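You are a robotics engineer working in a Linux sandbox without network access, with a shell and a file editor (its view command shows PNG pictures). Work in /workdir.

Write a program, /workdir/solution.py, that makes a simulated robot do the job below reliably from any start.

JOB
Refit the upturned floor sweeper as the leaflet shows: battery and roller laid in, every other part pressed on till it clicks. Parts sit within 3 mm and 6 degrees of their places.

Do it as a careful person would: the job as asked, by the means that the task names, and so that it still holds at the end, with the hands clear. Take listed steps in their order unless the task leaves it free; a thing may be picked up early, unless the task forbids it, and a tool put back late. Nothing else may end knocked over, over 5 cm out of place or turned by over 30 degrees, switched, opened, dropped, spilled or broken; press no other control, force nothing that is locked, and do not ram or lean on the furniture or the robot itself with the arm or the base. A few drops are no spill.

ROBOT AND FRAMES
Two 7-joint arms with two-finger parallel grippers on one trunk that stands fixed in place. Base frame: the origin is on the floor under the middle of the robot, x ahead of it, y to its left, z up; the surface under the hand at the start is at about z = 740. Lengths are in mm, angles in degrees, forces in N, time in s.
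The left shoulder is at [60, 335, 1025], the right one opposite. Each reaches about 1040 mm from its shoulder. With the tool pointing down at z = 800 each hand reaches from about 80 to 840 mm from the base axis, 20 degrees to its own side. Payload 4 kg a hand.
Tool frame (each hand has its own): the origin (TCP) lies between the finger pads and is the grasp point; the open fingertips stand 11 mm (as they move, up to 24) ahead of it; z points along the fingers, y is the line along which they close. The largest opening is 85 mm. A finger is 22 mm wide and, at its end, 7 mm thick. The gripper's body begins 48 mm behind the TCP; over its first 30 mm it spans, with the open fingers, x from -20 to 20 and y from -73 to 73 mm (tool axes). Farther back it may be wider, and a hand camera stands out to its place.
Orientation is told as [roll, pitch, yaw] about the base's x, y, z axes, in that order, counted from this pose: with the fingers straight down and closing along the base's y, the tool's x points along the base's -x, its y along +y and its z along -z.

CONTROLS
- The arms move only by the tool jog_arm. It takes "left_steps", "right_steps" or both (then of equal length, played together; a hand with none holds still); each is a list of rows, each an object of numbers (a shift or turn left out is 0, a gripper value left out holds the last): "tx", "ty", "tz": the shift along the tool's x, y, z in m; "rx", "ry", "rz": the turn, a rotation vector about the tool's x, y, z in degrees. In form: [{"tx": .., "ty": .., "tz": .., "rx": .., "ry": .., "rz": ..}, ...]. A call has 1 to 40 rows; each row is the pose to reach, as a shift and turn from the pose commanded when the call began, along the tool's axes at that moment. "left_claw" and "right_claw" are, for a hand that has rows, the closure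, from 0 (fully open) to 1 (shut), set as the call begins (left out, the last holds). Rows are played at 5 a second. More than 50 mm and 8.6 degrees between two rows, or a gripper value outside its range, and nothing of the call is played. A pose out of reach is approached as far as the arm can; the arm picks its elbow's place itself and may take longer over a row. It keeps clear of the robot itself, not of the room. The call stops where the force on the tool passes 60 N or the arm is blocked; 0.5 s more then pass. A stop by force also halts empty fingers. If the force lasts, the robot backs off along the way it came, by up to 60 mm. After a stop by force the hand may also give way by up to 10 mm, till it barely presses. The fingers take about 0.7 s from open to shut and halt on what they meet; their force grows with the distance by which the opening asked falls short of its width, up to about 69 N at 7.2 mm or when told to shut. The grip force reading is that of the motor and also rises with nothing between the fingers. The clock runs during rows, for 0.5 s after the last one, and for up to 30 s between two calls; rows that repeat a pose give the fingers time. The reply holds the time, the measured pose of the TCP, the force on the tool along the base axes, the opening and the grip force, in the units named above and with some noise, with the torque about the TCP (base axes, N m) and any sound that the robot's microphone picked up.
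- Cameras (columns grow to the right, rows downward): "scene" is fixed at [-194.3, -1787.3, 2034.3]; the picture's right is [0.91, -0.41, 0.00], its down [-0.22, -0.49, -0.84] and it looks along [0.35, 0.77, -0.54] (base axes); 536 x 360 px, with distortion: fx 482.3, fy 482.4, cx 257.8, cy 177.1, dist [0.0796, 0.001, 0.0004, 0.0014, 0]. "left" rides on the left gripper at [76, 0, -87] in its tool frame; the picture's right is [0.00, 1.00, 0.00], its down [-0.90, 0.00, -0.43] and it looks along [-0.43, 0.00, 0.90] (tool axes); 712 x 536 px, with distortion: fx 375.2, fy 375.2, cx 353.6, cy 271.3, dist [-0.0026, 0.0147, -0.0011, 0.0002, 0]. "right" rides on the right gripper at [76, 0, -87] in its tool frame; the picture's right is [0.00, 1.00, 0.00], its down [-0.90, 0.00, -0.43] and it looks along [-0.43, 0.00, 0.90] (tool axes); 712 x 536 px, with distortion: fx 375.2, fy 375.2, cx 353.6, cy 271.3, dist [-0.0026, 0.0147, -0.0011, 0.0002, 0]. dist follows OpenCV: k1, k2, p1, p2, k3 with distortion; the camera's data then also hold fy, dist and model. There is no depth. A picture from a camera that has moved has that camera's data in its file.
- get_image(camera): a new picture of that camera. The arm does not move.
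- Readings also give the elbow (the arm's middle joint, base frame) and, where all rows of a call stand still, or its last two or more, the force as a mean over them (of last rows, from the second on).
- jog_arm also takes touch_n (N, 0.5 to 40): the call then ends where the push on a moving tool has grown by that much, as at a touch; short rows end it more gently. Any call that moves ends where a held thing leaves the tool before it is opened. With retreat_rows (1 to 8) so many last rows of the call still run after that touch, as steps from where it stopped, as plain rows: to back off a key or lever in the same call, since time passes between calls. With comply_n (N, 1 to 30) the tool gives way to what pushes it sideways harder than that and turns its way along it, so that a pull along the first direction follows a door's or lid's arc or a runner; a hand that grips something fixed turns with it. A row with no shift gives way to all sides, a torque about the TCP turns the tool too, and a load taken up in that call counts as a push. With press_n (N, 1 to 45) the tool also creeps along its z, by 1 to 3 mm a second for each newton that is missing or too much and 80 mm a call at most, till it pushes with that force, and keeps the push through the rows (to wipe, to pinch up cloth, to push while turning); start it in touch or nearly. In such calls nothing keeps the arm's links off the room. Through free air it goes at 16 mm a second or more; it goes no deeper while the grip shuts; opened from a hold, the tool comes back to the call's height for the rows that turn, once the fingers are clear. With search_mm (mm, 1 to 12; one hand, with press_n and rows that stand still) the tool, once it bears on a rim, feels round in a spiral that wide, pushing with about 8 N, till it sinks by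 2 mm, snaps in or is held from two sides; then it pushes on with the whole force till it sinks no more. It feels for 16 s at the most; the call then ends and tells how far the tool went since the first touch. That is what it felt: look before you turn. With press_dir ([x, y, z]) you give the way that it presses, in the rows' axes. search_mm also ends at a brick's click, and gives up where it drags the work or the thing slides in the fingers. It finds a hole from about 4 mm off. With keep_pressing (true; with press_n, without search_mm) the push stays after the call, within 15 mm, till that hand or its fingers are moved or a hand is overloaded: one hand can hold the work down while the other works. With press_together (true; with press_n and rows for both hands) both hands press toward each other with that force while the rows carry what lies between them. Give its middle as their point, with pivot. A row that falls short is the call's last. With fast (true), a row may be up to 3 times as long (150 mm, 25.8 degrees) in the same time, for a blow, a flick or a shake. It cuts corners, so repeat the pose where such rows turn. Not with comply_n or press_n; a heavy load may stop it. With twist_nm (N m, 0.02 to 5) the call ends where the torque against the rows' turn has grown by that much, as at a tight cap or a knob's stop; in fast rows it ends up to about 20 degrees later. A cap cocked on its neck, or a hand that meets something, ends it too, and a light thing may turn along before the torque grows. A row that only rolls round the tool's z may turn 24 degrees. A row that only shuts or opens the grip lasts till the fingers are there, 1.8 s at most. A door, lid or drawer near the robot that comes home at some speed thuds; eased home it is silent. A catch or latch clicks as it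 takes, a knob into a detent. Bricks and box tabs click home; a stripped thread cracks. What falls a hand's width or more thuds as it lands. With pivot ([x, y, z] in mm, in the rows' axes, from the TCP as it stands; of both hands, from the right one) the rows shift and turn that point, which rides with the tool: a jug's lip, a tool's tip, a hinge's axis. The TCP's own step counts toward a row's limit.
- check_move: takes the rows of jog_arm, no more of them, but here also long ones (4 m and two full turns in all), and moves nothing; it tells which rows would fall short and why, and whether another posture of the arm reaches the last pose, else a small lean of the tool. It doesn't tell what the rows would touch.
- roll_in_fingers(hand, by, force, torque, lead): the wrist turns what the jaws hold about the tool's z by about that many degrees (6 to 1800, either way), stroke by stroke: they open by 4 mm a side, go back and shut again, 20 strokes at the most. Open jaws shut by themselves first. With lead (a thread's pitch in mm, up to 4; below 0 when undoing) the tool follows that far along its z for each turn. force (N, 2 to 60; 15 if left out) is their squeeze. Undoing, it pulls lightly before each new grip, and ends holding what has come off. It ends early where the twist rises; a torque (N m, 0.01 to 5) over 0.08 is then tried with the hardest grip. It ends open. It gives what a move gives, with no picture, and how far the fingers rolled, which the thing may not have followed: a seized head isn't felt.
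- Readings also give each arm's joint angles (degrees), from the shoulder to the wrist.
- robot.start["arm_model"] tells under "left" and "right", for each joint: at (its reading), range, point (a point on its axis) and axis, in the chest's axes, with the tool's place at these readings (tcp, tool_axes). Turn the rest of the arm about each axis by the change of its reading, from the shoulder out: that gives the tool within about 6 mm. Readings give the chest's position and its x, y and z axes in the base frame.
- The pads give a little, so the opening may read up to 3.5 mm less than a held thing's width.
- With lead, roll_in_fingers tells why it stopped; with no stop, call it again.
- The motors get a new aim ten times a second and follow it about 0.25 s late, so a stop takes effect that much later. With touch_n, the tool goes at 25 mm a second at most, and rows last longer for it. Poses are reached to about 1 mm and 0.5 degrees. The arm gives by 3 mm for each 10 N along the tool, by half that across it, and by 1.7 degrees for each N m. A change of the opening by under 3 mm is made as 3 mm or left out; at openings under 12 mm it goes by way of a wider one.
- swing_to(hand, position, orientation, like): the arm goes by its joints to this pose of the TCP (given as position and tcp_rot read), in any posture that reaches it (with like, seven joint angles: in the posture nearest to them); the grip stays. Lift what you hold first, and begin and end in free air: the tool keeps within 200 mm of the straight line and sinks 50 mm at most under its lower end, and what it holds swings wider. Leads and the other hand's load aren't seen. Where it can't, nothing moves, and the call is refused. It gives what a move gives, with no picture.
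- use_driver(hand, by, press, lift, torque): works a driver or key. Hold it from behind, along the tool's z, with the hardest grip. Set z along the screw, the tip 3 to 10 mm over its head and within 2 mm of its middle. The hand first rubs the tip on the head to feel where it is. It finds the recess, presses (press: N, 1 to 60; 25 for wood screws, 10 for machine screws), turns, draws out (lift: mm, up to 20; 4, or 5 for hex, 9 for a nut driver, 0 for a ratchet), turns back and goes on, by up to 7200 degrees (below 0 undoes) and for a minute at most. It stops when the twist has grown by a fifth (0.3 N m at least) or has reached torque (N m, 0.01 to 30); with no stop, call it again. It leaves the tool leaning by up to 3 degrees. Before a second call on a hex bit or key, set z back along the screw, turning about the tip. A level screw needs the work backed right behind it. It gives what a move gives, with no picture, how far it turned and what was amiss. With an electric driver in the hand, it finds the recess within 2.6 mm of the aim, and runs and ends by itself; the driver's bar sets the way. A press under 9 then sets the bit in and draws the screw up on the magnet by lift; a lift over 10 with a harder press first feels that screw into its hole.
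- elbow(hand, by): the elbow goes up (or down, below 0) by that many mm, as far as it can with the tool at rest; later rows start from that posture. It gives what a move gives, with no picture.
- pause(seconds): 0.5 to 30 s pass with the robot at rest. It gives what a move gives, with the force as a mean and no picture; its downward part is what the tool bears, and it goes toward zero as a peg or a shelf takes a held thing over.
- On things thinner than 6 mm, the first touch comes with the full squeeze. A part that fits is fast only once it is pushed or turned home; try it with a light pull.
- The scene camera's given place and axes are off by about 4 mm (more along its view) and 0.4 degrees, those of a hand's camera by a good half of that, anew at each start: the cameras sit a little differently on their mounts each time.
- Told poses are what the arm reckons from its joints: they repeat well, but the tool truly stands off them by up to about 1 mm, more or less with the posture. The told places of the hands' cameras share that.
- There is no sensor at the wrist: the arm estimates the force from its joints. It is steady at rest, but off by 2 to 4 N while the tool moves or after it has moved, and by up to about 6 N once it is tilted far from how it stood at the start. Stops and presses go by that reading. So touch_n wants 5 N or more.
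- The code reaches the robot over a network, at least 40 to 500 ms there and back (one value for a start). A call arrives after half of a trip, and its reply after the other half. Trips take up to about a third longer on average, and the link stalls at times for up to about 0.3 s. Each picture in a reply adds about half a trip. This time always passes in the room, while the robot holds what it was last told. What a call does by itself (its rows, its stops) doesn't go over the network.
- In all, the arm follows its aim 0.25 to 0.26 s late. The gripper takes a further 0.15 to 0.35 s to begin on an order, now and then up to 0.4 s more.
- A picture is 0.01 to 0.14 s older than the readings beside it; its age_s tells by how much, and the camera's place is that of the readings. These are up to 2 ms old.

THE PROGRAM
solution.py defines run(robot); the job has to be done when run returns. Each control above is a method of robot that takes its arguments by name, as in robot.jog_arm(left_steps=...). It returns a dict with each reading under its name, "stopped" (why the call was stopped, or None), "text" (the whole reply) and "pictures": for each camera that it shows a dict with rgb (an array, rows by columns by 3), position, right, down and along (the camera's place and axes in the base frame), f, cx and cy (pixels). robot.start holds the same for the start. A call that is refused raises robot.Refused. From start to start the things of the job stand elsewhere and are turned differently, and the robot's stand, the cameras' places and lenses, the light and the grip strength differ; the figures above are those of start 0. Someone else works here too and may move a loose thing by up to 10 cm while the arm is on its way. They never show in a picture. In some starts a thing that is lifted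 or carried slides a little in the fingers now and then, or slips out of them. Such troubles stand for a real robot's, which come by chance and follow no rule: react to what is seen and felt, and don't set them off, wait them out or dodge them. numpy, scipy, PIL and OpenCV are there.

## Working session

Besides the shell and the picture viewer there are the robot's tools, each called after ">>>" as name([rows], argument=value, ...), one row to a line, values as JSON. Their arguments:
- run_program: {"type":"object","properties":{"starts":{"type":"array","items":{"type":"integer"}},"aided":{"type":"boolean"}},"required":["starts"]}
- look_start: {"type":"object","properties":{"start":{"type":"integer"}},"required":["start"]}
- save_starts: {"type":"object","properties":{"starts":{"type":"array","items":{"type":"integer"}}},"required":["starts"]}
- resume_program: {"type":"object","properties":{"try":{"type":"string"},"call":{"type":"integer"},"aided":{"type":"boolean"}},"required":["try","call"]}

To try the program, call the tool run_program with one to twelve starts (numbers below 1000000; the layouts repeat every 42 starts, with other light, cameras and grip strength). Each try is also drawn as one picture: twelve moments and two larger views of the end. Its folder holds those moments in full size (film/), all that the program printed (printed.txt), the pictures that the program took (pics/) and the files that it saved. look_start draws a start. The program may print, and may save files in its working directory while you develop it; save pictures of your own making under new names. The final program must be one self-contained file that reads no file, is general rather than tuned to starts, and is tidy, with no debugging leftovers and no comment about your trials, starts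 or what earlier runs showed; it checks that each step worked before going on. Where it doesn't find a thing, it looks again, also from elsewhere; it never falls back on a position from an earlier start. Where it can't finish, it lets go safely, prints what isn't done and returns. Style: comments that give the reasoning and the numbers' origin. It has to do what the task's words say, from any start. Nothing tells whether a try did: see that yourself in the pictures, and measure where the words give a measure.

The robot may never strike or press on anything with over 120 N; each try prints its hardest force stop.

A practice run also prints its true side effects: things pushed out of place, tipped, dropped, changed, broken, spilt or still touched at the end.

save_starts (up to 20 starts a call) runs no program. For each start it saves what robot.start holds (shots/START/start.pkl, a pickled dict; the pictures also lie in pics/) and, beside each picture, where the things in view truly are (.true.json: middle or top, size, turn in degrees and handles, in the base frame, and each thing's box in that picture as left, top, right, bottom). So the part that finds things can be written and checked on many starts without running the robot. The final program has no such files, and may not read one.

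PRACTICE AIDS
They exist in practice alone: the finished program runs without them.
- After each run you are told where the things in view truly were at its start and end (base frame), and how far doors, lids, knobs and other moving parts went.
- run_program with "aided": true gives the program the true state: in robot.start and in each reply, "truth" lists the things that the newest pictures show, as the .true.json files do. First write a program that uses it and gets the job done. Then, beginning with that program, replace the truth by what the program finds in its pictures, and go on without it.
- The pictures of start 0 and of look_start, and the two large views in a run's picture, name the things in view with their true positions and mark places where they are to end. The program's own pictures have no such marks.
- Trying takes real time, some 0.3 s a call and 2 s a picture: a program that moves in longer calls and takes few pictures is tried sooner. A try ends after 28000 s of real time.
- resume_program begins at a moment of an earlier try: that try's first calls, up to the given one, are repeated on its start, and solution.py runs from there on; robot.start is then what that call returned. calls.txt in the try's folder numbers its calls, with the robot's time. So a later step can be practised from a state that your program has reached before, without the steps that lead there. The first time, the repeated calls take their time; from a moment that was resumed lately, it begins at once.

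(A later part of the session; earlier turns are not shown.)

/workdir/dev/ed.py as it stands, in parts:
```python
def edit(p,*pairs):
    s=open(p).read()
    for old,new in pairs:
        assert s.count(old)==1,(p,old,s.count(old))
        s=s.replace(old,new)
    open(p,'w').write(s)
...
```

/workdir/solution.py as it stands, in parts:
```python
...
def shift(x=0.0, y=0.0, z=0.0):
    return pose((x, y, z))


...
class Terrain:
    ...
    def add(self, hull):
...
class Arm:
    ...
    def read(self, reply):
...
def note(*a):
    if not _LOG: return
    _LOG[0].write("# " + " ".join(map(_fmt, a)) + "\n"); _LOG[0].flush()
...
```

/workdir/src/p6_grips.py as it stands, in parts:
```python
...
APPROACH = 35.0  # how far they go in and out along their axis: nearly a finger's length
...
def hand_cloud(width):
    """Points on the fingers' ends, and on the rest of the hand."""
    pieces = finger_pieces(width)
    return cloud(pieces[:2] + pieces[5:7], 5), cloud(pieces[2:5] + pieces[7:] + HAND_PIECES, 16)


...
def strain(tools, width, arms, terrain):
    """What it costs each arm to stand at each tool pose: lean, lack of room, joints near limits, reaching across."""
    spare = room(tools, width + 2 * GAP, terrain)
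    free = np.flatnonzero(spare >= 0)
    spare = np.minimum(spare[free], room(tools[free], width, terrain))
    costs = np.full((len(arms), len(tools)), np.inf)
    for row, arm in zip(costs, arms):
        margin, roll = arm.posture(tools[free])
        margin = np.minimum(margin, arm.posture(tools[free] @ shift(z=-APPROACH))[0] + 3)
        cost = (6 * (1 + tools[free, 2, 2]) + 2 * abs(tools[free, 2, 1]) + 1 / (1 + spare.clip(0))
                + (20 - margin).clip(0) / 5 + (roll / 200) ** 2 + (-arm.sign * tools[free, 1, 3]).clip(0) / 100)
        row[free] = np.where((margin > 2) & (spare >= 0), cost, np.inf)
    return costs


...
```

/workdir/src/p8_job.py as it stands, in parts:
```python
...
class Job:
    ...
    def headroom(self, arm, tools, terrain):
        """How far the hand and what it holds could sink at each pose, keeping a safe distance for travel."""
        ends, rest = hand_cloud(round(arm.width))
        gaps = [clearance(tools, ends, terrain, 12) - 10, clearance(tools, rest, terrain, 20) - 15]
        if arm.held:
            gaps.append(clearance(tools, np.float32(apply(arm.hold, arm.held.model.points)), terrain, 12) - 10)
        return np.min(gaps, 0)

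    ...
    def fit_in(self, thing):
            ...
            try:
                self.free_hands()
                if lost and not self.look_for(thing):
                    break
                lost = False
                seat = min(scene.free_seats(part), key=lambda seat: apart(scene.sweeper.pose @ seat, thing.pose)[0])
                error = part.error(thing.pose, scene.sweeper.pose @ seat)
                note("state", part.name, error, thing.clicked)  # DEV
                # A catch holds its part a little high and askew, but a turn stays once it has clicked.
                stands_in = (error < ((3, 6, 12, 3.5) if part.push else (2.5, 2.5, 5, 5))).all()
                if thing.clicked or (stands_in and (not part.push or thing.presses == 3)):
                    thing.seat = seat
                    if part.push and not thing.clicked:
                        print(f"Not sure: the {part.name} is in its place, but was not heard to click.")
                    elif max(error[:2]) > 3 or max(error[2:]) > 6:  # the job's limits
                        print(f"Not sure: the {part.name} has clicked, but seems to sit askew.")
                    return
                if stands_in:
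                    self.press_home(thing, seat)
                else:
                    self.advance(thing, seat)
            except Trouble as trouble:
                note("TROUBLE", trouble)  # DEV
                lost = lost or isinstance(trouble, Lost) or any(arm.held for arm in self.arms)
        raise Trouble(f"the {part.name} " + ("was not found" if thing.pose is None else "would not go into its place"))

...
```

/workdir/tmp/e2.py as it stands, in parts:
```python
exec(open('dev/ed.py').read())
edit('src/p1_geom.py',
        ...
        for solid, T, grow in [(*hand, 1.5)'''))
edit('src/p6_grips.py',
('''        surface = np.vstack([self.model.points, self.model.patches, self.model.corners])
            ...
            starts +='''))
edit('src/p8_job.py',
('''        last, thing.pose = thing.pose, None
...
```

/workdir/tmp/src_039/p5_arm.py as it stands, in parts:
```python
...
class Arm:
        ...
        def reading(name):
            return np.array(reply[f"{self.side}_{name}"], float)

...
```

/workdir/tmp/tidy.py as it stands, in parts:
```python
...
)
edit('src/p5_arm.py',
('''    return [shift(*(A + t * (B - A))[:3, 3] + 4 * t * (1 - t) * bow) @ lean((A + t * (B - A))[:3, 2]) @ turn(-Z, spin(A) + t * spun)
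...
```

```bash
cd /workdir && cat src/p4*.py
```

```text
# ----------------------------------------------------------------------------
# The table's relief, and the search for a thing on it in any pose.
# ----------------------------------------------------------------------------
def disk(radius):
    return cv2.getStructuringElement(cv2.MORPH_ELLIPSE, (2 * radius + 1,) * 2)


class Terrain:
    """The height of the table and of the given things on it, on a 1 mm grid."""

    CORNER, SHAPE = np.array([100, -900]), (1100, 1800)

    def __init__(self, things=()):
        self.height = np.full(self.SHAPE, TABLE, np.float32)
        self.grown = {}
        for model, T in sorted(things, key=lambda thing: thing[0] is not SWEEPER):
            for hull in model.hulls:
                self.add(ConvexHull(apply(T, hull.points[hull.vertices])))
            if model is LEAFLET:  # it would topple at a touch, so it counts as standing more upright too
                self.add(ConvexHull(apply(T, wedge(0))))
            for outline, depth in WELLS if model is SWEEPER else ():
                corners = 16 * (apply(T, outline)[:, :2] - self.CORNER)[:, ::-1]
                cv2.fillPoly(self.height, [corners.round().astype(np.int32)], T[2, 3] - depth, shift=4)

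    def add(self, hull):
        low = (hull.min_bound[:2] - self.CORNER).astype(int).clip(0, self.SHAPE)
        high = (hull.max_bound[:2] - self.CORNER + 2).astype(int).clip(0, self.SHAPE)
        if (high <= low).any():
            return
        x, y = np.ogrid[low[0]:high[0], low[1]:high[1]]
        inside = np.zeros(high - low, np.uint8)
        outline = cv2.convexHull((16 * (hull.points[:, :2] - self.CORNER - low))[:, ::-1].round().astype(np.int32))
        cv2.fillConvexPoly(inside, outline, 1, shift=4)
        top = np.full(high - low, hull.max_bound[2])
        for a, b, c, d in np.unique(hull.equations[hull.equations[:, 2] > 0.1].round(4), axis=0):
            top = np.minimum(top, -(a * (x + self.CORNER[0]) + b * (y + self.CORNER[1]) + d) / c)
        patch = self.height[low[0]:high[0], low[1]:high[1]]
        np.maximum(patch, top, out=patch, where=inside > 0)

    def under(self, points, radius=0):
        """The greatest height within the radius of each point; the least, for a radius below 0."""
        if radius not in self.grown:
            self.grown[radius] = (cv2.dilate if radius > 0 else cv2.erode)(self.height, disk(abs(radius)))
        return self.grown[radius][self.cells(points)]

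    def room_around(self, points, ground):
        """How far each point is from the edge of the ground, which is a mask of the grid."""
        return cv2.distanceTransform(np.uint8(ground), cv2.DIST_L2, 3)[self.cells(points)]

    def cells(self, points):
        return tuple((points[..., k] - (self.CORNER[k] - 0.5)).astype(int).clip(0, self.SHAPE[k] - 1) for k in (0, 1))


SPREAD, PIXELS = 1.4, 420  # a plan view reaches 54 degrees from straight down, at 2.5 mm a pixel from 380 mm


def resized(image, count):
    method = cv2.INTER_AREA if count < len(image) else cv2.INTER_LINEAR
    return cv2.resize(np.float32(image), (count, count), interpolation=method)


def plan_view(view, colours, blockers):
    """A picture's features as a camera in its place would see them looking straight down.

    The channels are a weight and, times that, the edges' strength as a vector at twice
    their direction's angle, and the chances of the colours. What shows a blocker has no weight.
    """
    slants = ((np.arange(140) + 0.5) / 70 - 1) * SPREAD
    rays = np.dstack([*np.meshgrid(slants, slants, indexing="ij"), -np.ones((140, 140))])
    points = view.frame[:3, 3] + (view.frame[2, 3] - TABLE) * rays.reshape(-1, 3)
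    if view.plan is None:
        rgb = sample(view.rgb, resized(view.pixels(points).reshape(140, 140, 2), 2 * PIXELS))
        slopes, brightness = slopes_of(rgb)
        doubled = -sum((slopes[..., 3 + k] + 1j * slopes[..., k]) ** 2 for k in range(3))
        contrast = (np.sqrt(abs(doubled)) - 1.5 * view.grain).clip(0) / brightness
        edges = doubled / (abs(doubled) + 1e-12) * contrast / (contrast + 0.02)
        view.plan = packed(np.dstack([resized(edges.real, PIXELS), resized(edges.imag, PIXELS),
                                      colour_chances(resized(rgb, PIXELS), view.camera.white)]), np.int8)
    seen = cv2.erode(view.sees(points, blockers).reshape(140, 140).astype(np.uint8), disk(1))
    weight = resized(seen / (rays ** 2).sum(2) ** 2, PIXELS)[..., None]  # slanting sights count less
    channels = [0, 1] + [2 + COLOURS.index(colour) for colour in colours]
    return np.dstack([weight, view.plan[..., channels] * (weight / 127)])


class Evidence:
    """The mean of what several pictures show at each point of a box over the table: edges and some colours.

    Where a surface really is, the pictures agree; above and below it they blur each other.
    """

    STEP = np.float32([3, 3, 6])

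    def __init__(self, views, colours, low, high, blockers=()):
        self.views, self.low = views, np.float32(low)
        self.shape = ((np.array(high) - low) / self.STEP).astype(int) + 1
        self.means = np.zeros((self.shape[2], *self.shape[:2], 3 + len(colours)), np.float32)  # as plan_view's channels
        for view in views:
            plan, eye = plan_view(view, colours, blockers), view.frame[:3, 3]
            for layer, z in zip(self.means, low[2] + self.STEP[2] * np.arange(self.shape[2])):
                scale = PIXELS / 2 / SPREAD / max(eye[2] - z, 20)
                x, y = (self.low[:2] - eye[:2]) * scale + PIXELS / 2 - 0.5
                layer += cv2.warpAffine(plan, np.array([[self.STEP[1] * scale, 0, y], [0, self.STEP[0] * scale, x]]),
                                        layer.shape[1::-1], flags=cv2.INTER_LINEAR | cv2.WARP_INVERSE_MAP)
        self.means /= self.means[..., :1] + 0.2

    def patch(self):
        """The points of the table that have the first colour, and how far it stretches around each."""
        bare = self.means[round((TABLE - self.low[2]) / self.STEP[2]), ..., 3] > 0.4
        bare = cv2.morphologyEx(np.uint8(bare), cv2.MORPH_CLOSE, disk(2))
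        around = cv2.distanceTransform(np.pad(bare, 1), cv2.DIST_L2, 3)[1:-1, 1:-1] * self.STEP[0]
        return np.c_[np.argwhere(bare) * self.STEP[:2] + self.low[:2], np.full(bare.sum(), TABLE)], around[bare > 0]

    def cells(self, points):
        """Where the channels of each point begin in the flattened means."""
        x, y, z = (((points[..., k] - self.low[k]) / self.STEP[k] + 0.5).astype(np.int32).clip(0, self.shape[k] - 1)
                   for k in range(3))
        return ((z * self.shape[0] + x) * self.shape[1] + y) * self.means.shape[3]


class Template:
    """What a model in one attitude looks like from above: edges, colours, and a rim without them."""

    def __init__(self, model, attitude, ceiling):
        self.frame = attitude @ shift(*-model.middle)
        self.foot = apply(self.frame, model.corners)[:, 2].min()
        eye = 1e5 * attitude[2, :3]
        count = int(np.clip(model.radius / 2, 35, 90))

        def some(index, points):
            index = index[apply(self.frame, points[index])[:, 2] < self.foot + ceiling]
            return RANDOM.choice(index, count, replace=len(index) < count)

        edges = model.seen_edges(eye)
        steps = model.steps @ attitude[:3, :3].T
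        edges = some(edges[abs(unit(steps[edges])[:, 2]) < 0.95], model.points)
        patches = some(model.seen_patches(eye), model.patches)
        rim = np.repeat(model.points[edges], 12, 0)
        rim += 6 * unit(RANDOM.normal(size=rim.shape) * (1, 1, 0)) @ attitude[:3, :3]
        rim = rim[some(np.flatnonzero(~model.hides(rim - eye / 300, eye, 4.0)), rim)]
        nearest = np.linalg.norm(rim[:, None] - model.patches[patches], axis=2).argmin(1)
        self.points = np.float32(apply(self.frame, np.vstack([model.points[edges], model.patches[patches], rim])))
        self.turns = np.exp(-2j * np.arctan2(steps[edges, 1], steps[edges, 0])).astype(np.complex64)
        colours = np.array([3 + model.colours.index(colour) for colour in model.patch_colours[patches]])
        self.colours, self.count = np.r_[colours, colours[nearest]], count

    def poses(self, states):
        """A state is a place, a lean (a rotation vector about x and y) and a yaw."""
        lean, yaw = (np.float32(Rotation.from_rotvec(states[:, 3:] * axes).as_matrix()) for axes in (X + Y, Z))
        return lean @ yaw, np.float32(states[:, :3])

    def scores(self, states, evidence):
        if len(states) > 3000:  # in batches, to spare memory
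            return np.r_[self.scores(states[:3000], evidence), self.scores(states[3000:], evidence)]
        rotations, places = self.poses(states)
        cells = evidence.cells((rotations.reshape(-1, 3) @ self.points.T).reshape(len(states), 3, -1).swapaxes(1, 2)
                               + places[:, None])
        edges = evidence.means.take(cells[:, :self.count] + 1) + 1j * evidence.means.take(cells[:, :self.count] + 2)
        colours = evidence.means.take(cells[:, self.count:] + self.colours)
        # Edges count most, as colours shift with the light. The model's colour on the rim counts against it.
        return (2 * (edges @ self.turns * np.exp(-2j * states[:, 5])).real
                + colours @ np.repeat([1.0, -0.6], self.count)) / self.count


def guesses(model, attitude, evidence, terrain, lean):
    """Likely poses of a model near one attitude, bred from random ones: (score, pose) pairs."""
    template = Template(model, attitude, evidence.shape[2] * evidence.STEP[2] - 10)
    count = 20000
    states = RANDOM.normal(size=(count, 6)) * (0, 0, 3, lean, lean, 0)
    states[:, 5] = RANDOM.uniform(-np.pi, np.pi, count)
    # Each first guess lays one of the model's patches on a spot that stands out in the model's main colour.
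    chance = evidence.means[..., np.bincount(template.colours).argmax()].max(0).astype(float)
    chance = (chance - cv2.blur(chance, (int(model.radius) + 10,) * 2)).clip(0.01) ** 3
    cells = RANDOM.choice(chance.size, count, p=chance.ravel() / chance.sum())
    spots = evidence.low[:2] + np.transpose(np.unravel_index(cells, chance.shape)) * evidence.STEP[:2]
    patches = template.points[template.count + RANDOM.integers(template.count, size=count)]
    states[:, :2] = spots - np.einsum("nij,nj->ni", template.poses(states)[0], patches)[:, :2]
    ground = np.where(RANDOM.random(count) < 0.5, terrain.under(states, 12), terrain.under(spots))
    in_hole = RANDOM.integers(2, size=count) * (attitude[2, 2] > 0.99)
    states[:, 2] += ground - template.foot - model.peg * in_hole
    twist = min(8 / model.radius, 0.3)  # radians that move the model's rim about as far as a step in place does
    for size in (1.0, 0.8, 0.6, 0.4, 0.3, 0.2, None):
        scores = template.scores(states, evidence)
        order = np.argsort(-scores)[:4000]
        # Only the best of each place and yaw lives on, which keeps the guesses varied.
        niches = np.round(states[order][:, [0, 1, 5]] / (30, 30, 0.5)) @ (1, 1e2, 1e4)
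        order = order[np.sort(np.unique(niches, return_index=True)[1])[:120 if size else 12]]
        states = states[order]
        if size:
            children = np.repeat(states, 24, 0)
            children += size * RANDOM.normal(size=children.shape) * (6, 6, 5, *[twist * (lean > 0)] * 2, twist)
            states = np.vstack([states, children])
    return [(score, pose(place, rotation) @ template.frame)
            for score, rotation, place in zip(scores[order], *template.poses(states))]


def attitudes(model):
    """Ways a model may lie: a cube's 26 directions up, faces first, less twins and towers."""
    ups = []
    for up in sorted(itertools.product((0, 1, -1), repeat=3), key=lambda v: np.abs(v).sum())[1:]:
        low = np.ptp(model.corners @ unit(up)) < 110
        if low and all(angle(twin[:3, :3] @ up, other) > 20 for twin in model.twins for other in ups):
            ups.append(up)
    return [swing(up, Z) for up in ups]


def nearest_twin(model, T, goal):
    return min((T @ twin for twin in model.twins), key=lambda twin: apart(twin, goal)[1])


def alike(model, A, B, limit):
    """Whether two poses of a model are within the limit of each other, in mm and in degrees."""
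    turned = np.einsum("ij,kij->k", A[:3, :3].T @ B[:3, :3], np.array(model.twins)[:, :3, :3]).max()  # 1 + 2 cos
    return np.linalg.norm((A - B)[:3, 3]) < limit and turned > 1 + 2 * np.cos(np.radians(limit))


def closest_views(views, middle, blockers, count=5):
    """The nearest views of a thing. They need only see just over its middle: the guard's can lie inside the roller."""
    point = middle + 10 * Z
    seeing = [view for view in views if view.sees(point[None], blockers)[0]]
    return sorted(seeing, key=lambda view: np.linalg.norm(view.frame[:3, 3] - point))[:count]


def rests(model, T, terrain, slack):
    """Whether a model touches the ground without sinking into it. Its pegs may stand in holes."""
    points = apply(T, model.patches)
    sunk = (terrain.under(points, -slack) - points[:, 2]).max() - model.peg * (T[2, 2] > 0.95)
    return sunk < slack and (points[:, 2] - terrain.under(points, slack)).min() < slack


# Faint edges and shade keep a true pose's rating between 0.55 and 0.9; chance edges give up to about 0.45.
SURE, CERTAIN = 0.5, 0.7


def rating(model, T, views, blockers):
    """How well the pictures bear a pose out, from 0 to 1."""
    return 0.75 * edge_support(model, T, views, blockers)[0] + 0.25 * colour_support(model, T, views, blockers)


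def merit(model, T, views, blockers):
    """Among rival poses at one place, the true one explains the most edge length."""
    share, length = edge_support(model, T, views, blockers)
    return (share - 0.5) * length


def levelled(model, T):
    """The pose set flat on the table."""
    return shift(*T[:2, 3], TABLE - model.corners[:, 2].min()) @ turn(Z, heading(T[:3, 0]))


def settled(model, T, terrain):
    """Poses that lie flat on the ground, if T is within 16 degrees of that: on the pegs, or with them in holes."""
    up, middle = np.round(0.52 * T[2, :3]), apply(T, model.middle)
    if not up.any():
        return []
    T = shift(*middle) @ swing(T[:3, :3] @ up, Z) @ shift(*-middle) @ T
    points = apply(T, np.vstack([model.corners, model.patches]))
    gap = (points[:, 2] - terrain.under(points, -3)).min()
    return [shift(z=-gap - depth) @ T for depth in {0, model.peg * (up[2] > 0)}]


def resting_fit(model, starts, views, known, terrain, tumbles):
    """The best pose at rest that fits from the starts give, as a list of no or one (rating, pose) pair.

    While it is in doubt, it is tumbled at random and fitted again: guesses hardly tell how a small thing lies.
    """
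    best, most, rated, flats = None, -np.inf, 0, []
    for k in range(len(starts) + tumbles):
        if k < len(starts):
            T = starts[k]
        elif best is None or not 0.2 < rated < CERTAIN:
            break
        else:
            tumble = np.r_[0, 0, 0, RANDOM.normal(size=3) * 12 / model.radius]
            T = nudged(best @ shift(*model.middle), tumble) @ shift(*-model.middle)
        T = fit(model, T, views, stiffness(10, 10, 5, 8, 8, 10), blockers=known)
        new = [flat for flat in settled(model, T, terrain) if not any(alike(model, flat, other, 3) for other in flats)]
        flats += new
        for T in [T] + [fit(model, flat, views, FLAT, blockers=known) for flat in new]:
            if rests(model, T, terrain, 4) and (worth := merit(model, T, views, known)) > most:
                best, most, rated = T, worth, rating(model, T, views, known)
    return [] if best is None else [(rated, best)]


def flat_fit(model, starts, views, known):
    """The best flat pose that fits from the starts give, with its rating."""
    def best(starts):
        return max((fit(model, T, views, FLAT, blockers=known) for T in starts),
                   key=lambda T: merit(model, T, views, known))

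    # Front and back look alike, and the round sweeper half fits in any yaw. A fit finds the yaw from 4 degrees off.
    T = best(best(starts) @ np.array(turns(48 if model is SWEEPER else 2)))
    return rating(model, T, views, known), levelled(model, T)


def search(model, evidence, known, lean, hints=()):
    """Poses of a model that the pictures bear out, one for each place: (rating, pose), best first.

    Lean is the spread of the guesses' tilt in radians, or 0 for a thing that stands flat on the table.
    Hints are poses to try besides the search's own guesses.
    """
    terrain = Terrain(known)
    ranked = sorted((guess for way in (attitudes(model) if lean else [np.eye(4)])
                     for guess in guesses(model, way, evidence, terrain, lean)), key=lambda guess: -guess[0])
    places = {}
    for T in [*hints, *(T for _, T in ranked)]:
        T = T if lean else levelled(model, T)
        if rests(model, T, terrain, 9):
            spot = apply(T, model.middle)
            spot = next((p for p in places if np.linalg.norm(spot - p) < max(25, 0.7 * model.radius)), tuple(spot))
            if not any(alike(model, T, other, 12) for other in places.setdefault(spot, [])):
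                places[spot].append(T)
    found = []
    for spot, rivals in list(places.items())[:10]:
        if lean:
            close = closest_views(evidence.views, spot, known)
            found += resting_fit(model, rivals[:8], close, known, terrain, tumbles=30 * (len(found) < 2))
        else:
            found.append(flat_fit(model, rivals[:8], evidence.views, known))
        if found and found[-1][0] > CERTAIN:
            break
    return sorted(found, key=lambda pair: -pair[0])
```

```bash
cd /workdir && python - <<'E'
exec(open('dev/ed.py').read())
edit('src/p6_grips.py',
("""shift(z=-APPROACH))[0] + 3)
""","""shift(z=-APPROACH))[0])  # its way in needs reach too
"""))
edit('src/p8_job.py',
("""        ends, rest = hand_cloud(round(arm.width))
        gaps =""","""        # 10 to 20 mm cover the errors of the measured places, and the corners that the lagging arm cuts.
        ends, rest = hand_cloud(round(arm.width))
        gaps ="""),
("""                # A catch holds its part a little high and askew, but a turn stays once it has clicked.
""","""                # A catch holds its part a little high and askew, but a turn stays once it has clicked.
                # What stays has to keep to the job's 3 mm and 6 degrees, less the error of measuring.
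"""))
E
dev/build.sh final; awk 'length>120' solution.py; grep -nE "DEV|note\(|record\(|Logged|truth|pickle|open\(" solution.py
python - <<'E'
import ast,re,collections
s=open('/workdir/solution.py').read(); t=ast.parse(s)
loads=collections.Counter(); stores=set()
for n in ast.walk(t):
    if isinstance(n,ast.Name):
        if isinstance(n.ctx,ast.Load): loads[n.id]+=1
        else: stores.add(n.id)
    elif isinstance(n,ast.Attribute):
        if isinstance(n.ctx,ast.Load): loads[n.attr]+=1
        else: stores.add(n.attr)
    elif isinstance(n,(ast.FunctionDef,ast.ClassDef)): stores.add(n.name)
    elif isinstance(n,ast.arg): stores.add(n.arg)
print([x for x in stores if not loads[x]])
E
grep -n "\.elbow" solution.py; grep -niE "start [0-9]|trial|earlier run|runs? showed|tries|layout" solution.py
```

```text
2071 solution.py
['_', '__post_init__']
970:        self.width, self.force, self.elbow = float(reading("width")), reading("contact_force"), reading("elbow")
1337:        # The fingertips start 17 mm behind the part. Low down and in line with its middle, they neither tip
```

```bash
cd /workdir && grep -n "elbow" dev/*.py | head -3; python - <<'E'
exec(open('dev/ed.py').read())
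edit('src/p5_arm.py',
("""        self.width, self.force, self.elbow = float(reading("width")), reading("contact_force"), reading("elbow")
        self.joints = reading("joint angles")
""","""        self.width, self.force, self.joints = float(reading("width")), reading("contact_force"), reading("joint angles")
"""))
E
dev/build.sh final; awk 'length>120' solution.py; rm -rf tmp/src_041; cp -r src tmp/src_041; cp solution.py tmp/final_041.py; md5sum solution.py; tail -22 solution.py
```

```text
dev/kin0.py:20:    """all postures (swivel samples x wrist branch): q (n,7), elbow (n,3)"""
dev/t31.py:11:        elbow = foot * line + height * (np.cos(out) * up + np.sin(out) * self.sign * np.cross(up, line))
dev/t31.py:12:        fore = unit(reach - elbow)
2070 solution.py
c7c3fe22a993a5de59ca2ad92383cf7b  solution.py
        for arm in self.arms:
            with suppress(Trouble):
                if arm.held:  # with no way to a free spot, it is set down where it is
                    self.lower(arm, shift(z=TABLE - arm.held.pose[2, 3]) @ arm.held.pose)
                    self.let_go(arm)
                self.park(arm)

    def run(self):
        try:
            self.survey()
            for thing in self.scene.parts:
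                self.fit_in(thing)
            for arm in self.arms:
                self.park(arm)
        except Trouble as trouble:
            self.give_up()
            left = [thing.part.name for thing in self.scene.parts if thing.seat is None]
            print(f"Not done: {trouble}. Still to be fitted: {', '.join(left) or 'nothing'}.")


def run(robot):
    Job(robot).run()
```

>>> run_program(starts=[252,253,254,255,256,257,258,259,260,261,262,263], aided=false)

```text
start 252: the program ran to its end; ended at 696 s after 298 calls; force stops 0; side effects: none; picture: runs/041_start252/film.png
truly, at the start (base frame, mm): floor sweeper middle [649.0, -70.0, 775.0], turned -86.0 degrees; battery pack middle [724.0, 175.0, 776.0], turned -93.0 degrees; brush roller middle [581.0, 279.0, 775.0], turned -3.0 degrees; battery cover middle [729.0, -322.0, 761.0], turned -93.0 degrees; roller guard middle [582.0, -416.0, 759.0], turned -3.0 degrees; drive unit middle [482.0, 174.0, 779.0], turned -161.0 degrees; side brush middle [632.0, 179.0, 759.0], turned -93.0 degrees; drive unit middle [706.0, -453.0, 779.0], turned -110.0 degrees; side brush middle [638.0, -317.0, 759.0], turned -93.0 degrees; ball castor middle [726.0, 272.0, 763.0], turned -93.0 degrees; guard board middle [625.0, -356.0, 749.0], turned -93.0 degrees; roller board middle [623.0, 215.0, 749.0], turned -93.0 degrees
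truly, at the end (base frame, mm): floor sweeper middle [657.0, -70.0, 775.0], turned -85.0 degrees; brush roller middle [644.0, -70.0, 802.0], turned -85.0 degrees; battery cover middle [717.0, -64.0, 814.0], turned 95.0 degrees; roller guard middle [643.0, -71.0, 812.0], turned 95.0 degrees; drive unit middle [647.0, 43.0, 806.0], turned 95.0 degrees; side brush middle [747.0, 29.0, 812.0], turned -86.0 degrees; drive unit middle [668.0, -182.0, 806.0], turned 95.0 degrees; side brush middle [764.0, -151.0, 812.0], turned -86.0 degrees; ball castor middle [778.0, -59.0, 815.0], turned -107.0 degrees; guard board middle [625.0, -356.0, 749.0], turned -93.0 degrees

start 253: the program ran to its end; ended at 706 s after 307 calls; force stops 0; side effects: none; picture: runs/041_start253/film.png
truly, at the start (base frame, mm): floor sweeper middle [517.0, 21.0, 775.0], turned 101.0 degrees; battery pack middle [625.0, 284.0, 776.0], turned -91.0 degrees; brush roller middle [478.0, 383.0, 775.0], turned -1.0 degrees; battery cover middle [632.0, -230.0, 761.0], turned -90.0 degrees; roller guard middle [564.0, -384.0, 756.0], turned -27.0 degrees; drive unit middle [417.0, 288.0, 788.0], turned -1.0 degrees; side brush middle [532.0, 285.0, 759.0], turned -91.0 degrees; drive unit middle [450.0, -211.0, 779.0], turned -30.0 degrees; side brush middle [541.0, -230.0, 759.0], turned -90.0 degrees; ball castor middle [731.0, 390.0, 757.0], turned 102.0 degrees; guard board middle [530.0, -270.0, 749.0], turned -90.0 degrees; roller board middle [522.0, 321.0, 749.0], turned -91.0 degrees
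truly, at the end (base frame, mm): floor sweeper middle [508.0, 17.0, 775.0], turned 101.0 degrees; brush roller middle [522.0, 20.0, 802.0], turned 101.0 degrees; battery cover middle [449.0, 6.0, 814.0], turned -79.0 degrees; roller guard middle [522.0, 20.0, 812.0], turned 101.0 degrees; drive unit middle [487.0, 128.0, 806.0], turned 101.0 degrees; side brush middle [412.0, 81.0, 812.0], turned -139.0 degrees; drive unit middle [529.0, -94.0, 806.0], turned -79.0 degrees; side brush middle [442.0, -77.0, 812.0], turned -19.0 degrees; ball castor middle [389.0, -5.0, 815.0], turned -138.0 degrees; roller board middle [522.0, 321.0, 749.0], turned -91.0 degrees; guard board middle [530.0, -270.0, 749.0], turned -90.0 degrees

start 254: the program ran to its end; ended at 679 s after 295 calls; force stops 0; side effects: none; picture: runs/041_start254/film.png
truly, at the start (base frame, mm): floor sweeper middle [584.0, -14.0, 775.0], turned -93.0 degrees; battery pack middle [683.0, 225.0, 776.0], turned -90.0 degrees; brush roller middle [488.0, 480.0, 757.0], turned 174.0 degrees; battery cover middle [694.0, -279.0, 761.0], turned -93.0 degrees; roller guard middle [547.0, -374.0, 759.0], turned -3.0 degrees; drive unit middle [439.0, 261.0, 779.0], turned 139.0 degrees; side brush middle [591.0, 225.0, 759.0], turned -90.0 degrees; drive unit middle [487.0, -268.0, 788.0], turned -3.0 degrees; side brush middle [603.0, -274.0, 759.0], turned -93.0 degrees; ball castor middle [796.0, 326.0, 757.0], turned 74.0 degrees; roller board middle [580.0, 260.0, 749.0], turned -90.0 degrees; guard board middle [590.0, -314.0, 749.0], turned -93.0 degrees
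truly, at the end (base frame, mm): floor sweeper middle [585.0, -14.0, 775.0], turned -94.0 degrees; brush roller middle [571.0, -14.0, 802.0], turned -94.0 degrees; battery cover middle [645.0, -18.0, 814.0], turned -94.0 degrees; roller guard middle [571.0, -13.0, 812.0], turned 87.0 degrees; drive unit middle [592.0, 99.0, 806.0], turned 87.0 degrees; side brush middle [689.0, 69.0, 812.0], turned -94.0 degrees; drive unit middle [578.0, -127.0, 806.0], turned -94.0 degrees; side brush middle [678.0, -110.0, 812.0], turned -94.0 degrees; ball castor middle [706.0, -22.0, 815.0], turned -9.0 degrees; guard board middle [590.0, -314.0, 749.0], turned -93.0 degrees; roller board middle [580.0, 260.0, 749.0], turned -90.0 degrees
truly, parts that move: pizza box right front ear turns from 90 (shut) to 0 (open) degrees: -0 at the start, -0 to -0 on the way, -0 at the end

start 255: the program ran to its end; ended at 764 s after 319 calls; force stops 0; side effects: none; picture: runs/041_start255/film.png
truly, at the start (base frame, mm): floor sweeper middle [572.0, -24.0, 775.0], turned -92.0 degrees; battery pack middle [616.0, 216.0, 776.0], turned -92.0 degrees; brush roller middle [488.0, 361.0, 774.0], turned -103.0 degrees; battery cover middle [644.0, -267.0, 761.0], turned -84.0 degrees; roller guard middle [514.0, -384.0, 759.0], turned 6.0 degrees; drive unit middle [399.0, 223.0, 779.0], turned 80.0 degrees; side brush middle [524.0, 219.0, 759.0], turned -92.0 degrees; drive unit middle [431.0, -279.0, 779.0], turned -88.0 degrees; side brush middle [553.0, -277.0, 759.0], turned -84.0 degrees; ball castor middle [681.0, 421.0, 757.0], turned -107.0 degrees; guard board middle [547.0, -318.0, 749.0], turned -84.0 degrees; roller board middle [514.0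, 255.0, 749.0], turned -92.0 degrees; sweeper leaflet middle [843.0, -23.0, 873.0], turned -89.0 degrees
truly, at the end (base frame, mm): floor sweeper middle [573.0, -23.0, 775.0], turned -92.0 degrees; brush roller middle [559.0, -23.0, 802.0], turned -92.0 degrees; battery cover middle [633.0, -25.0, 814.0], turned -92.0 degrees; roller guard middle [559.0, -23.0, 812.0], turned 88.0 degrees; drive unit middle [576.0, 90.0, 806.0], turned -91.0 degrees; side brush middle [674.0, 63.0, 812.0], turned -92.0 degrees; drive unit middle [569.0, -136.0, 806.0], turned -92.0 degrees; side brush middle [669.0, -116.0, 812.0], turned -92.0 degrees; ball castor middle [694.0, -27.0, 815.0], turned -91.0 degrees; guard board middle [547.0, -318.0, 749.0], turned -84.0 degrees; roller board middle [514.0, 255.0, 749.0], turned -92.0 degrees

start 256: the program ran to its end; ended at 727 s after 328 calls; force stops 0; side effects: none; picture: runs/041_start256/film.png
truly, at the start (base frame, mm): floor sweeper middle [513.0, 3.0, 775.0], turned -92.0 degrees; battery pack middle [628.0, 274.0, 776.0], turned -96.0 degrees; brush roller middle [615.0, 546.0, 757.0], turned 141.0 degrees; battery cover middle [623.0, -243.0, 761.0], turned -92.0 degrees; roller guard middle [478.0, -341.0, 759.0], turned -2.0 degrees; drive unit middle [389.0, 299.0, 779.0], turned 149.0 degrees; side brush middle [537.0, 284.0, 759.0], turned -96.0 degrees; drive unit middle [415.0, -238.0, 779.0], turned 127.0 degrees; side brush middle [531.0, -241.0, 759.0], turned -92.0 degrees; ball castor middle [636.0, 371.0, 763.0], turned -96.0 degrees; roller board middle [530.0, 320.0, 749.0], turned -96.0 degrees; guard board middle [520.0, -280.0, 749.0], turned -92.0 degrees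; sweeper leaflet middle [844.0, 27.0, 873.0], turned -97.0 degrees
truly, at the end (base frame, mm): floor sweeper middle [513.0, 3.0, 775.0], turned -92.0 degrees; brush roller middle [499.0, 3.0, 802.0], turned -92.0 degrees; battery cover middle [573.0, 1.0, 814.0], turned -92.0 degrees; roller guard middle [499.0, 4.0, 812.0], turned 88.0 degrees; drive unit middle [517.0, 116.0, 806.0], turned 88.0 degrees; side brush middle [615.0, 90.0, 812.0], turned -92.0 degrees; drive unit middle [509.0, -110.0, 806.0], turned 88.0 degrees; side brush middle [609.0, -90.0, 812.0], turned -92.0 degrees; ball castor middle [634.0, -1.0, 815.0], turned -124.0 degrees; roller board middle [530.0, 320.0, 749.0], turned -96.0 degrees; guard board middle [520.0, -280.0, 749.0], turned -92.0 degrees

start 257: the program ran to its end; ended at 746 s after 312 calls; force stops 0; side effects: none; picture: runs/041_start257/film.png
truly, at the start (base frame, mm): floor sweeper middle [614.0, 9.0, 775.0], turned -90.0 degrees; battery pack middle [677.0, 267.0, 776.0], turned -88.0 degrees; brush roller middle [551.0, 453.0, 757.0], turned 179.0 degrees; battery cover middle [697.0, -227.0, 761.0], turned -90.0 degrees; roller guard middle [555.0, -329.0, 759.0], turned 0.0 degrees; drive unit middle [473.0, 283.0, 779.0], turned 93.0 degrees; side brush middle [585.0, 263.0, 759.0], turned -88.0 degrees; drive unit middle [466.0, -231.0, 779.0], turned 115.0 degrees; side brush middle [605.0, -227.0, 759.0], turned -90.0 degrees; ball castor middle [671.0, 364.0, 763.0], turned -88.0 degrees; roller board middle [573.0, 298.0, 749.0], turned -88.0 degrees; guard board middle [595.0, -267.0, 749.0], turned -90.0 degrees
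truly, at the end (base frame, mm): floor sweeper middle [618.0, 10.0, 775.0], turned -90.0 degrees; brush roller middle [604.0, 9.0, 802.0], turned -90.0 degrees; battery cover middle [678.0, 9.0, 814.0], turned 90.0 degrees; roller guard middle [604.0, 10.0, 812.0], turned 90.0 degrees; drive unit middle [618.0, 123.0, 806.0], turned 90.0 degrees; side brush middle [717.0, 99.0, 812.0], turned -90.0 degrees; drive unit middle [618.0, -103.0, 806.0], turned -90.0 degrees; side brush middle [716.0, -81.0, 812.0], turned -90.0 degrees; ball castor middle [739.0, 9.0, 815.0], turned -111.0 degrees; roller board middle [573.0, 298.0, 749.0], turned -88.0 degrees
truly, parts that move: pizza box right front ear turns from 90 (shut) to 0 (open) degrees: -0 at the start, -0 to -0 on the way, -0 at the end

start 258: the program ran to its end; ended at 644 s after 286 calls; force stops 0; side effects: none; picture: runs/041_start258/film.png
truly, at the start (base frame, mm): floor sweeper middle [499.0, 25.0, 775.0], turned 177.0 degrees; battery pack middle [633.0, 275.0, 776.0], turned -90.0 degrees; brush roller middle [419.0, 380.0, 775.0], turned 76.0 degrees; battery cover middle [643.0, -223.0, 761.0], turned -92.0 degrees; roller guard middle [498.0, -321.0, 759.0], turned -2.0 degrees; drive unit middle [405.0, 236.0, 779.0], turned 173.0 degrees; side brush middle [541.0, 275.0, 759.0], turned -90.0 degrees; drive unit middle [417.0, -246.0, 779.0], turned 163.0 degrees; side brush middle [552.0, -220.0, 759.0], turned -92.0 degrees; ball castor middle [630.0, 372.0, 763.0], turned -90.0 degrees; guard board middle [540.0, -260.0, 749.0], turned -92.0 degrees; roller board middle [530.0, 310.0, 749.0], turned -90.0 degrees
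truly, at the end (base frame, mm): floor sweeper middle [500.0, 25.0, 775.0], turned 177.0 degrees; brush roller middle [501.0, 39.0, 802.0], turned 177.0 degrees; battery cover middle [496.0, -35.0, 814.0], turned 177.0 degrees; roller guard middle [501.0, 39.0, 812.0], turned -3.0 degrees; drive unit middle [387.0, 32.0, 806.0], turned 177.0 degrees; side brush middle [404.0, -68.0, 812.0], turned 177.0 degrees; drive unit middle [613.0, 18.0, 806.0], turned 177.0 degrees; side brush middle [594.0, -63.0, 812.0], turned -64.0 degrees; ball castor middle [493.0, -96.0, 815.0], turned -120.0 degrees; roller board middle [530.0, 310.0, 749.0], turned -90.0 degrees; guard board middle [540.0, -260.0, 749.0], turned -92.0 degrees

start 259: the program ran to its end; ended at 791 s after 345 calls; force stops 0; side effects: none; picture: runs/041_start259/film.png
truly, at the start (base frame, mm): floor sweeper middle [610.0, -34.0, 775.0], turned -91.0 degrees; battery pack middle [730.0, 218.0, 776.0], turned -100.0 degrees; brush roller middle [617.0, 362.0, 775.0], turned 174.0 degrees; battery cover middle [724.0, -271.0, 761.0], turned -86.0 degrees; roller guard middle [540.0, -425.0, 759.0], turned 137.0 degrees; drive unit middle [519.0, 264.0, 779.0], turned 102.0 degrees; side brush middle [639.0, 234.0, 759.0], turned -100.0 degrees; drive unit middle [490.0, -290.0, 779.0], turned -176.0 degrees; side brush middle [633.0, -278.0, 759.0], turned -86.0 degrees; ball castor middle [736.0, 360.0, 762.0], turned 38.0 degrees; guard board middle [625.0, -318.0, 749.0], turned -86.0 degrees; roller board middle [635.0, 270.0, 749.0], turned -100.0 degrees
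truly, at the end (base frame, mm): floor sweeper middle [614.0, -33.0, 775.0], turned -91.0 degrees; brush roller middle [600.0, -33.0, 802.0], turned -92.0 degrees; battery cover middle [674.0, -35.0, 814.0], turned -91.0 degrees; roller guard middle [600.0, -33.0, 812.0], turned -91.0 degrees; drive unit middle [616.0, 80.0, 806.0], turned 88.0 degrees; side brush middle [714.0, 54.0, 812.0], turned -92.0 degrees; drive unit middle [611.0, -146.0, 806.0], turned -92.0 degrees; side brush middle [710.0, -126.0, 812.0], turned -92.0 degrees; ball castor middle [734.0, -37.0, 815.0], turned -29.0 degrees; guard board middle [625.0, -318.0, 749.0], turned -86.0 degrees

start 260: the program ran to its end; ended at 815 s after 375 calls; force stops 0; side effects: none; picture: runs/041_start260/film.png
truly, at the start (base frame, mm): floor sweeper middle [607.0, 109.0, 775.0], turned -94.0 degrees; battery pack middle [671.0, 358.0, 776.0], turned -94.0 degrees; brush roller middle [557.0, 455.0, 775.0], turned 172.0 degrees; battery cover middle [673.0, -143.0, 761.0], turned -93.0 degrees; roller guard middle [526.0, -237.0, 759.0], turned -3.0 degrees; drive unit middle [429.0, 344.0, 779.0], turned 123.0 degrees; side brush middle [579.0, 365.0, 759.0], turned -94.0 degrees; drive unit middle [662.0, -257.0, 779.0], turned -62.0 degrees; side brush middle [582.0, -138.0, 759.0], turned -93.0 degrees; ball castor middle [675.0, 455.0, 763.0], turned -94.0 degrees; roller board middle [571.0, 400.0, 749.0], turned -94.0 degrees; guard board middle [569.0, -178.0, 749.0], turned -93.0 degrees
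truly, at the end (base frame, mm): floor sweeper middle [612.0, 108.0, 775.0], turned -93.0 degrees; brush roller middle [598.0, 108.0, 802.0], turned -93.0 degrees; battery cover middle [672.0, 105.0, 814.0], turned -94.0 degrees; roller guard middle [598.0, 109.0, 812.0], turned 87.0 degrees; drive unit middle [618.0, 221.0, 806.0], turned 87.0 degrees; side brush middle [715.0, 192.0, 812.0], turned -94.0 degrees; drive unit middle [605.0, -5.0, 806.0], turned 87.0 degrees; side brush middle [705.0, 13.0, 812.0], turned -94.0 degrees; ball castor middle [733.0, 101.0, 815.0], turned -107.0 degrees; roller board middle [571.0, 400.0, 749.0], turned -94.0 degrees

start 261: the program ran to its end; ended at 652 s after 289 calls; force stops 0; side effects: none; picture: runs/041_start261/film.png
truly, at the start (base frame, mm): floor sweeper middle [641.0, 9.0, 775.0], turned -87.0 degrees; battery pack middle [730.0, 256.0, 776.0], turned -100.0 degrees; brush roller middle [575.0, 416.0, 775.0], turned -177.0 degrees; battery cover middle [751.0, -229.0, 761.0], turned -88.0 degrees; roller guard middle [613.0, -337.0, 759.0], turned 2.0 degrees; drive unit middle [514.0, 341.0, 779.0], turned 87.0 degrees; side brush middle [639.0, 271.0, 759.0], turned -100.0 degrees; drive unit middle [745.0, -331.0, 779.0], turned -135.0 degrees; side brush middle [660.0, -233.0, 759.0], turned -88.0 degrees; ball castor middle [743.0, 352.0, 763.0], turned -100.0 degrees; guard board middle [651.0, -274.0, 749.0], turned -88.0 degrees; roller board middle [634.0, 307.0, 749.0], turned -100.0 degrees
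truly, at the end (base frame, mm): floor sweeper middle [645.0, 9.0, 775.0], turned -87.0 degrees; brush roller middle [631.0, 9.0, 802.0], turned -87.0 degrees; battery cover middle [705.0, 13.0, 814.0], turned -87.0 degrees; roller guard middle [631.0, 9.0, 812.0], turned 93.0 degrees; drive unit middle [639.0, 122.0, 806.0], turned 93.0 degrees; side brush middle [738.0, 105.0, 812.0], turned -86.0 degrees; drive unit middle [651.0, -103.0, 806.0], turned -87.0 degrees; side brush middle [748.0, -75.0, 812.0], turned -87.0 degrees; ball castor middle [765.0, 16.0, 815.0], turned -126.0 degrees

start 262: the program ran to its end; ended at 701 s after 282 calls; force stops 0; side effects: none; picture: runs/041_start262/film.png
truly, at the start (base frame, mm): floor sweeper middle [535.0, 56.0, 775.0], turned -89.0 degrees; battery pack middle [615.0, 342.0, 776.0], turned -87.0 degrees; brush roller middle [488.0, 460.0, 775.0], turned 40.0 degrees; battery cover middle [633.0, -187.0, 761.0], turned -92.0 degrees; roller guard middle [399.0, -329.0, 755.0], turned 94.0 degrees; drive unit middle [392.0, 300.0, 779.0], turned 144.0 degrees; side brush middle [523.0, 337.0, 759.0], turned -87.0 degrees; drive unit middle [426.0, -181.0, 788.0], turned -2.0 degrees; side brush middle [542.0, -184.0, 759.0], turned -92.0 degrees; ball castor middle [606.0, 439.0, 763.0], turned -87.0 degrees; roller board middle [510.0, 372.0, 749.0], turned -87.0 degrees; guard board middle [530.0, -224.0, 749.0], turned -92.0 degrees; sweeper leaflet middle [842.0, 138.0, 873.0], turned -101.0 degrees
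truly, at the end (base frame, mm): floor sweeper middle [535.0, 56.0, 775.0], turned -89.0 degrees; brush roller middle [521.0, 55.0, 802.0], turned -89.0 degrees; battery cover middle [595.0, 58.0, 814.0], turned -89.0 degrees; roller guard middle [521.0, 56.0, 812.0], turned 91.0 degrees; drive unit middle [533.0, 169.0, 806.0], turned 91.0 degrees; side brush middle [632.0, 149.0, 812.0], turned -88.0 degrees; drive unit middle [538.0, -57.0, 806.0], turned -88.0 degrees; side brush middle [636.0, -32.0, 812.0], turned -89.0 degrees; ball castor middle [656.0, 59.0, 815.0], turned -124.0 degrees; roller board middle [510.0, 371.0, 749.0], turned -87.0 degrees; guard board middle [530.0, -224.0, 749.0], turned -92.0 degrees

start 263: the program ran to its end; ended at 774 s after 328 calls; force stops 0; side effects: none; picture: runs/041_start263/film.png
truly, at the start (base frame, mm): floor sweeper middle [604.0, -53.0, 775.0], turned -90.0 degrees; battery pack middle [676.0, 240.0, 776.0], turned -88.0 degrees; brush roller middle [525.0, 331.0, 775.0], turned 2.0 degrees; battery cover middle [682.0, -280.0, 761.0], turned -90.0 degrees; roller guard middle [533.0, -431.0, 756.0], turned -17.0 degrees; drive unit middle [469.0, 223.0, 779.0], turned -64.0 degrees; side brush middle [584.0, 237.0, 759.0], turned -88.0 degrees; drive unit middle [702.0, -394.0, 779.0], turned -48.0 degrees; side brush middle [591.0, -280.0, 759.0], turned -90.0 degrees; ball castor middle [669.0, 337.0, 763.0], turned -88.0 degrees; guard board middle [580.0, -320.0, 749.0], turned -90.0 degrees; roller board middle [572.0, 271.0, 749.0], turned -88.0 degrees
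truly, at the end (base frame, mm): floor sweeper middle [607.0, -54.0, 775.0], turned -91.0 degrees; brush roller middle [593.0, -54.0, 802.0], turned -91.0 degrees; battery cover middle [667.0, -55.0, 814.0], turned -91.0 degrees; roller guard middle [593.0, -54.0, 812.0], turned 89.0 degrees; drive unit middle [609.0, 59.0, 806.0], turned 89.0 degrees; side brush middle [707.0, 34.0, 812.0], turned -92.0 degrees; drive unit middle [605.0, -167.0, 806.0], turned 90.0 degrees; side brush middle [704.0, -145.0, 812.0], turned -91.0 degrees; ball castor middle [728.0, -56.0, 815.0], turned -143.0 degrees; guard board middle [580.0, -320.0, 749.0], turned -90.0 degrees; roller board middle [572.0, 271.0, 749.0], turned -88.0 degrees
truly, parts that move: pizza box right front ear turns from 90 (shut) to 0 (open) degrees: -0 at the start, -0 to -0 on the way, -0 at the end
```

```bash
cd /workdir && ls runs/041_start252 && sed -n 28,34p runs/041_start260/calls.txt | cut -c1-260; for d in runs/041_*; do echo "$(basename $d) snaps=$(grep -c snap $d/calls.txt) slips=$(grep -c 'left the tool' $d/calls.txt) thud=$(grep -c thud $d/calls.txt) printed=$(wc -c < $d/printed.txt)"; done
```

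```text
calls.txt
film
film.png
pics
printed.txt
solution.py
28 65.6 s get_image
29 99.4 s jog_arm
30 103.7 s jog_arm
31 103.8 s get_image
32 105.8 s jog_arm
33 108.0 s jog_arm
34 109.9 s jog_arm
041_start252 snaps=0 slips=0 thud=0 printed=0
041_start253 snaps=0 slips=0 thud=0 printed=0
041_start254 snaps=0 slips=0 thud=0 printed=0
041_start255 snaps=0 slips=0 thud=0 printed=0
041_start256 snaps=0 slips=0 thud=0 printed=0
041_start257 snaps=0 slips=0 thud=0 printed=0
041_start258 snaps=0 slips=0 thud=0 printed=0
041_start259 snaps=0 slips=0 thud=0 printed=0
041_start260 snaps=0 slips=0 thud=0 printed=0
041_start261 snaps=0 slips=0 thud=0 printed=0
041_start262 snaps=0 slips=0 thud=0 printed=0
041_start263 snaps=0 slips=0 thud=0 printed=0
```

View /workdir/runs/041_start253/film.png

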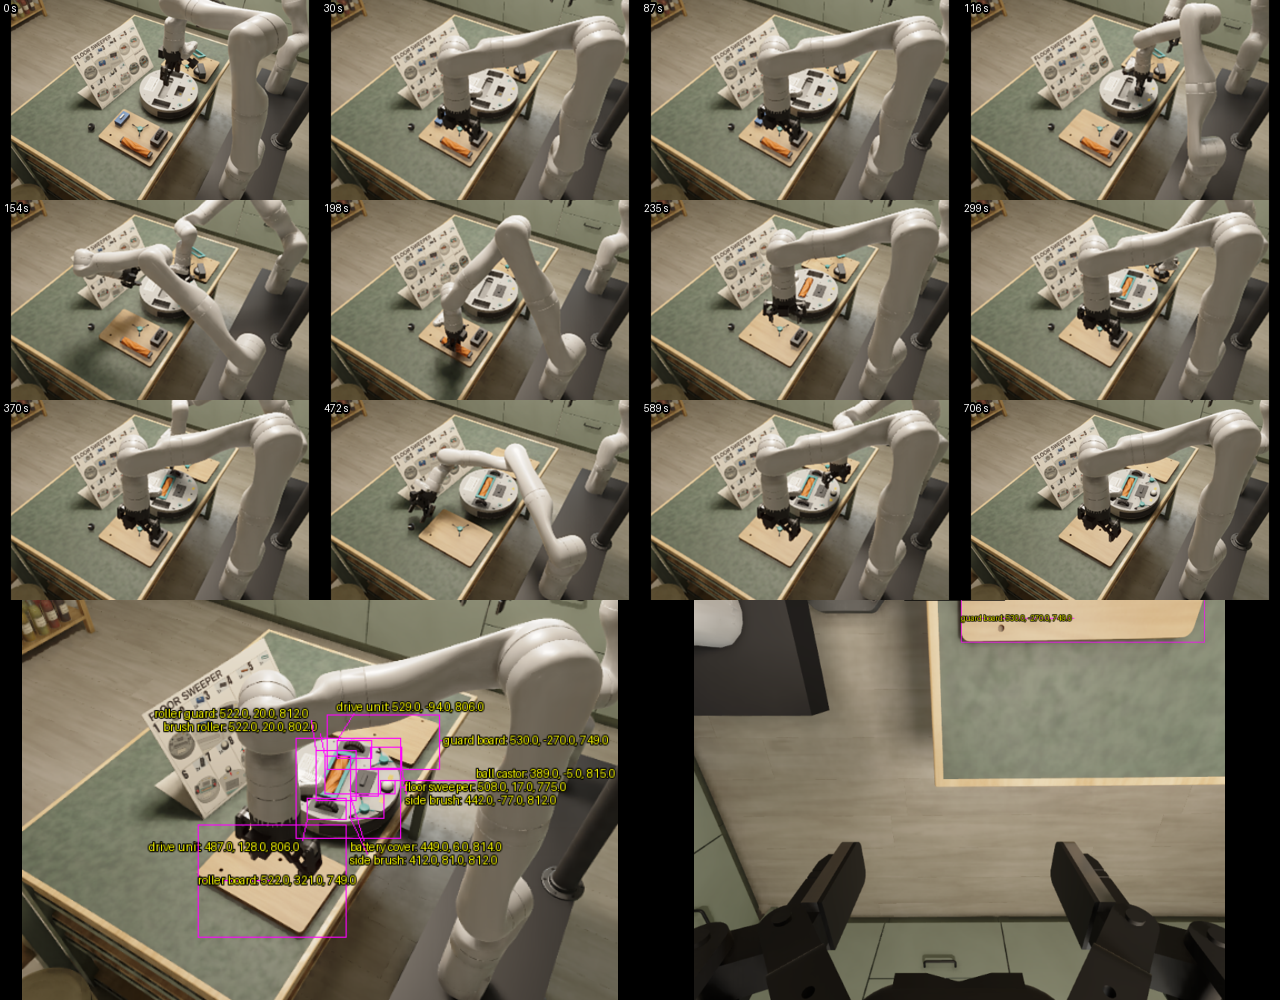

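```bash
cd /workdir && python - <<'E'
exec(open('dev/ed.py').read())
edit('src/p8_job.py',
("""                note("TROUBLE", trouble)  # DEV
""","""                note("TROUBLE", trouble)  # DEV
                print(f"Planning again: {trouble}.")
"""))
E
dev/build.sh final; awk 'length>120' solution.py; diff tmp/final_041.py solution.py; rm -rf tmp/src_042; cp -r src tmp/src_042; cp solution.py tmp/final_042.py; md5sum solution.py
```

```text
2071 solution.py
2041a2042
>                 print(f"Planning again: {trouble}.")
871fe56d62db8e180eaa748ef9eeb75e  solution.py
```

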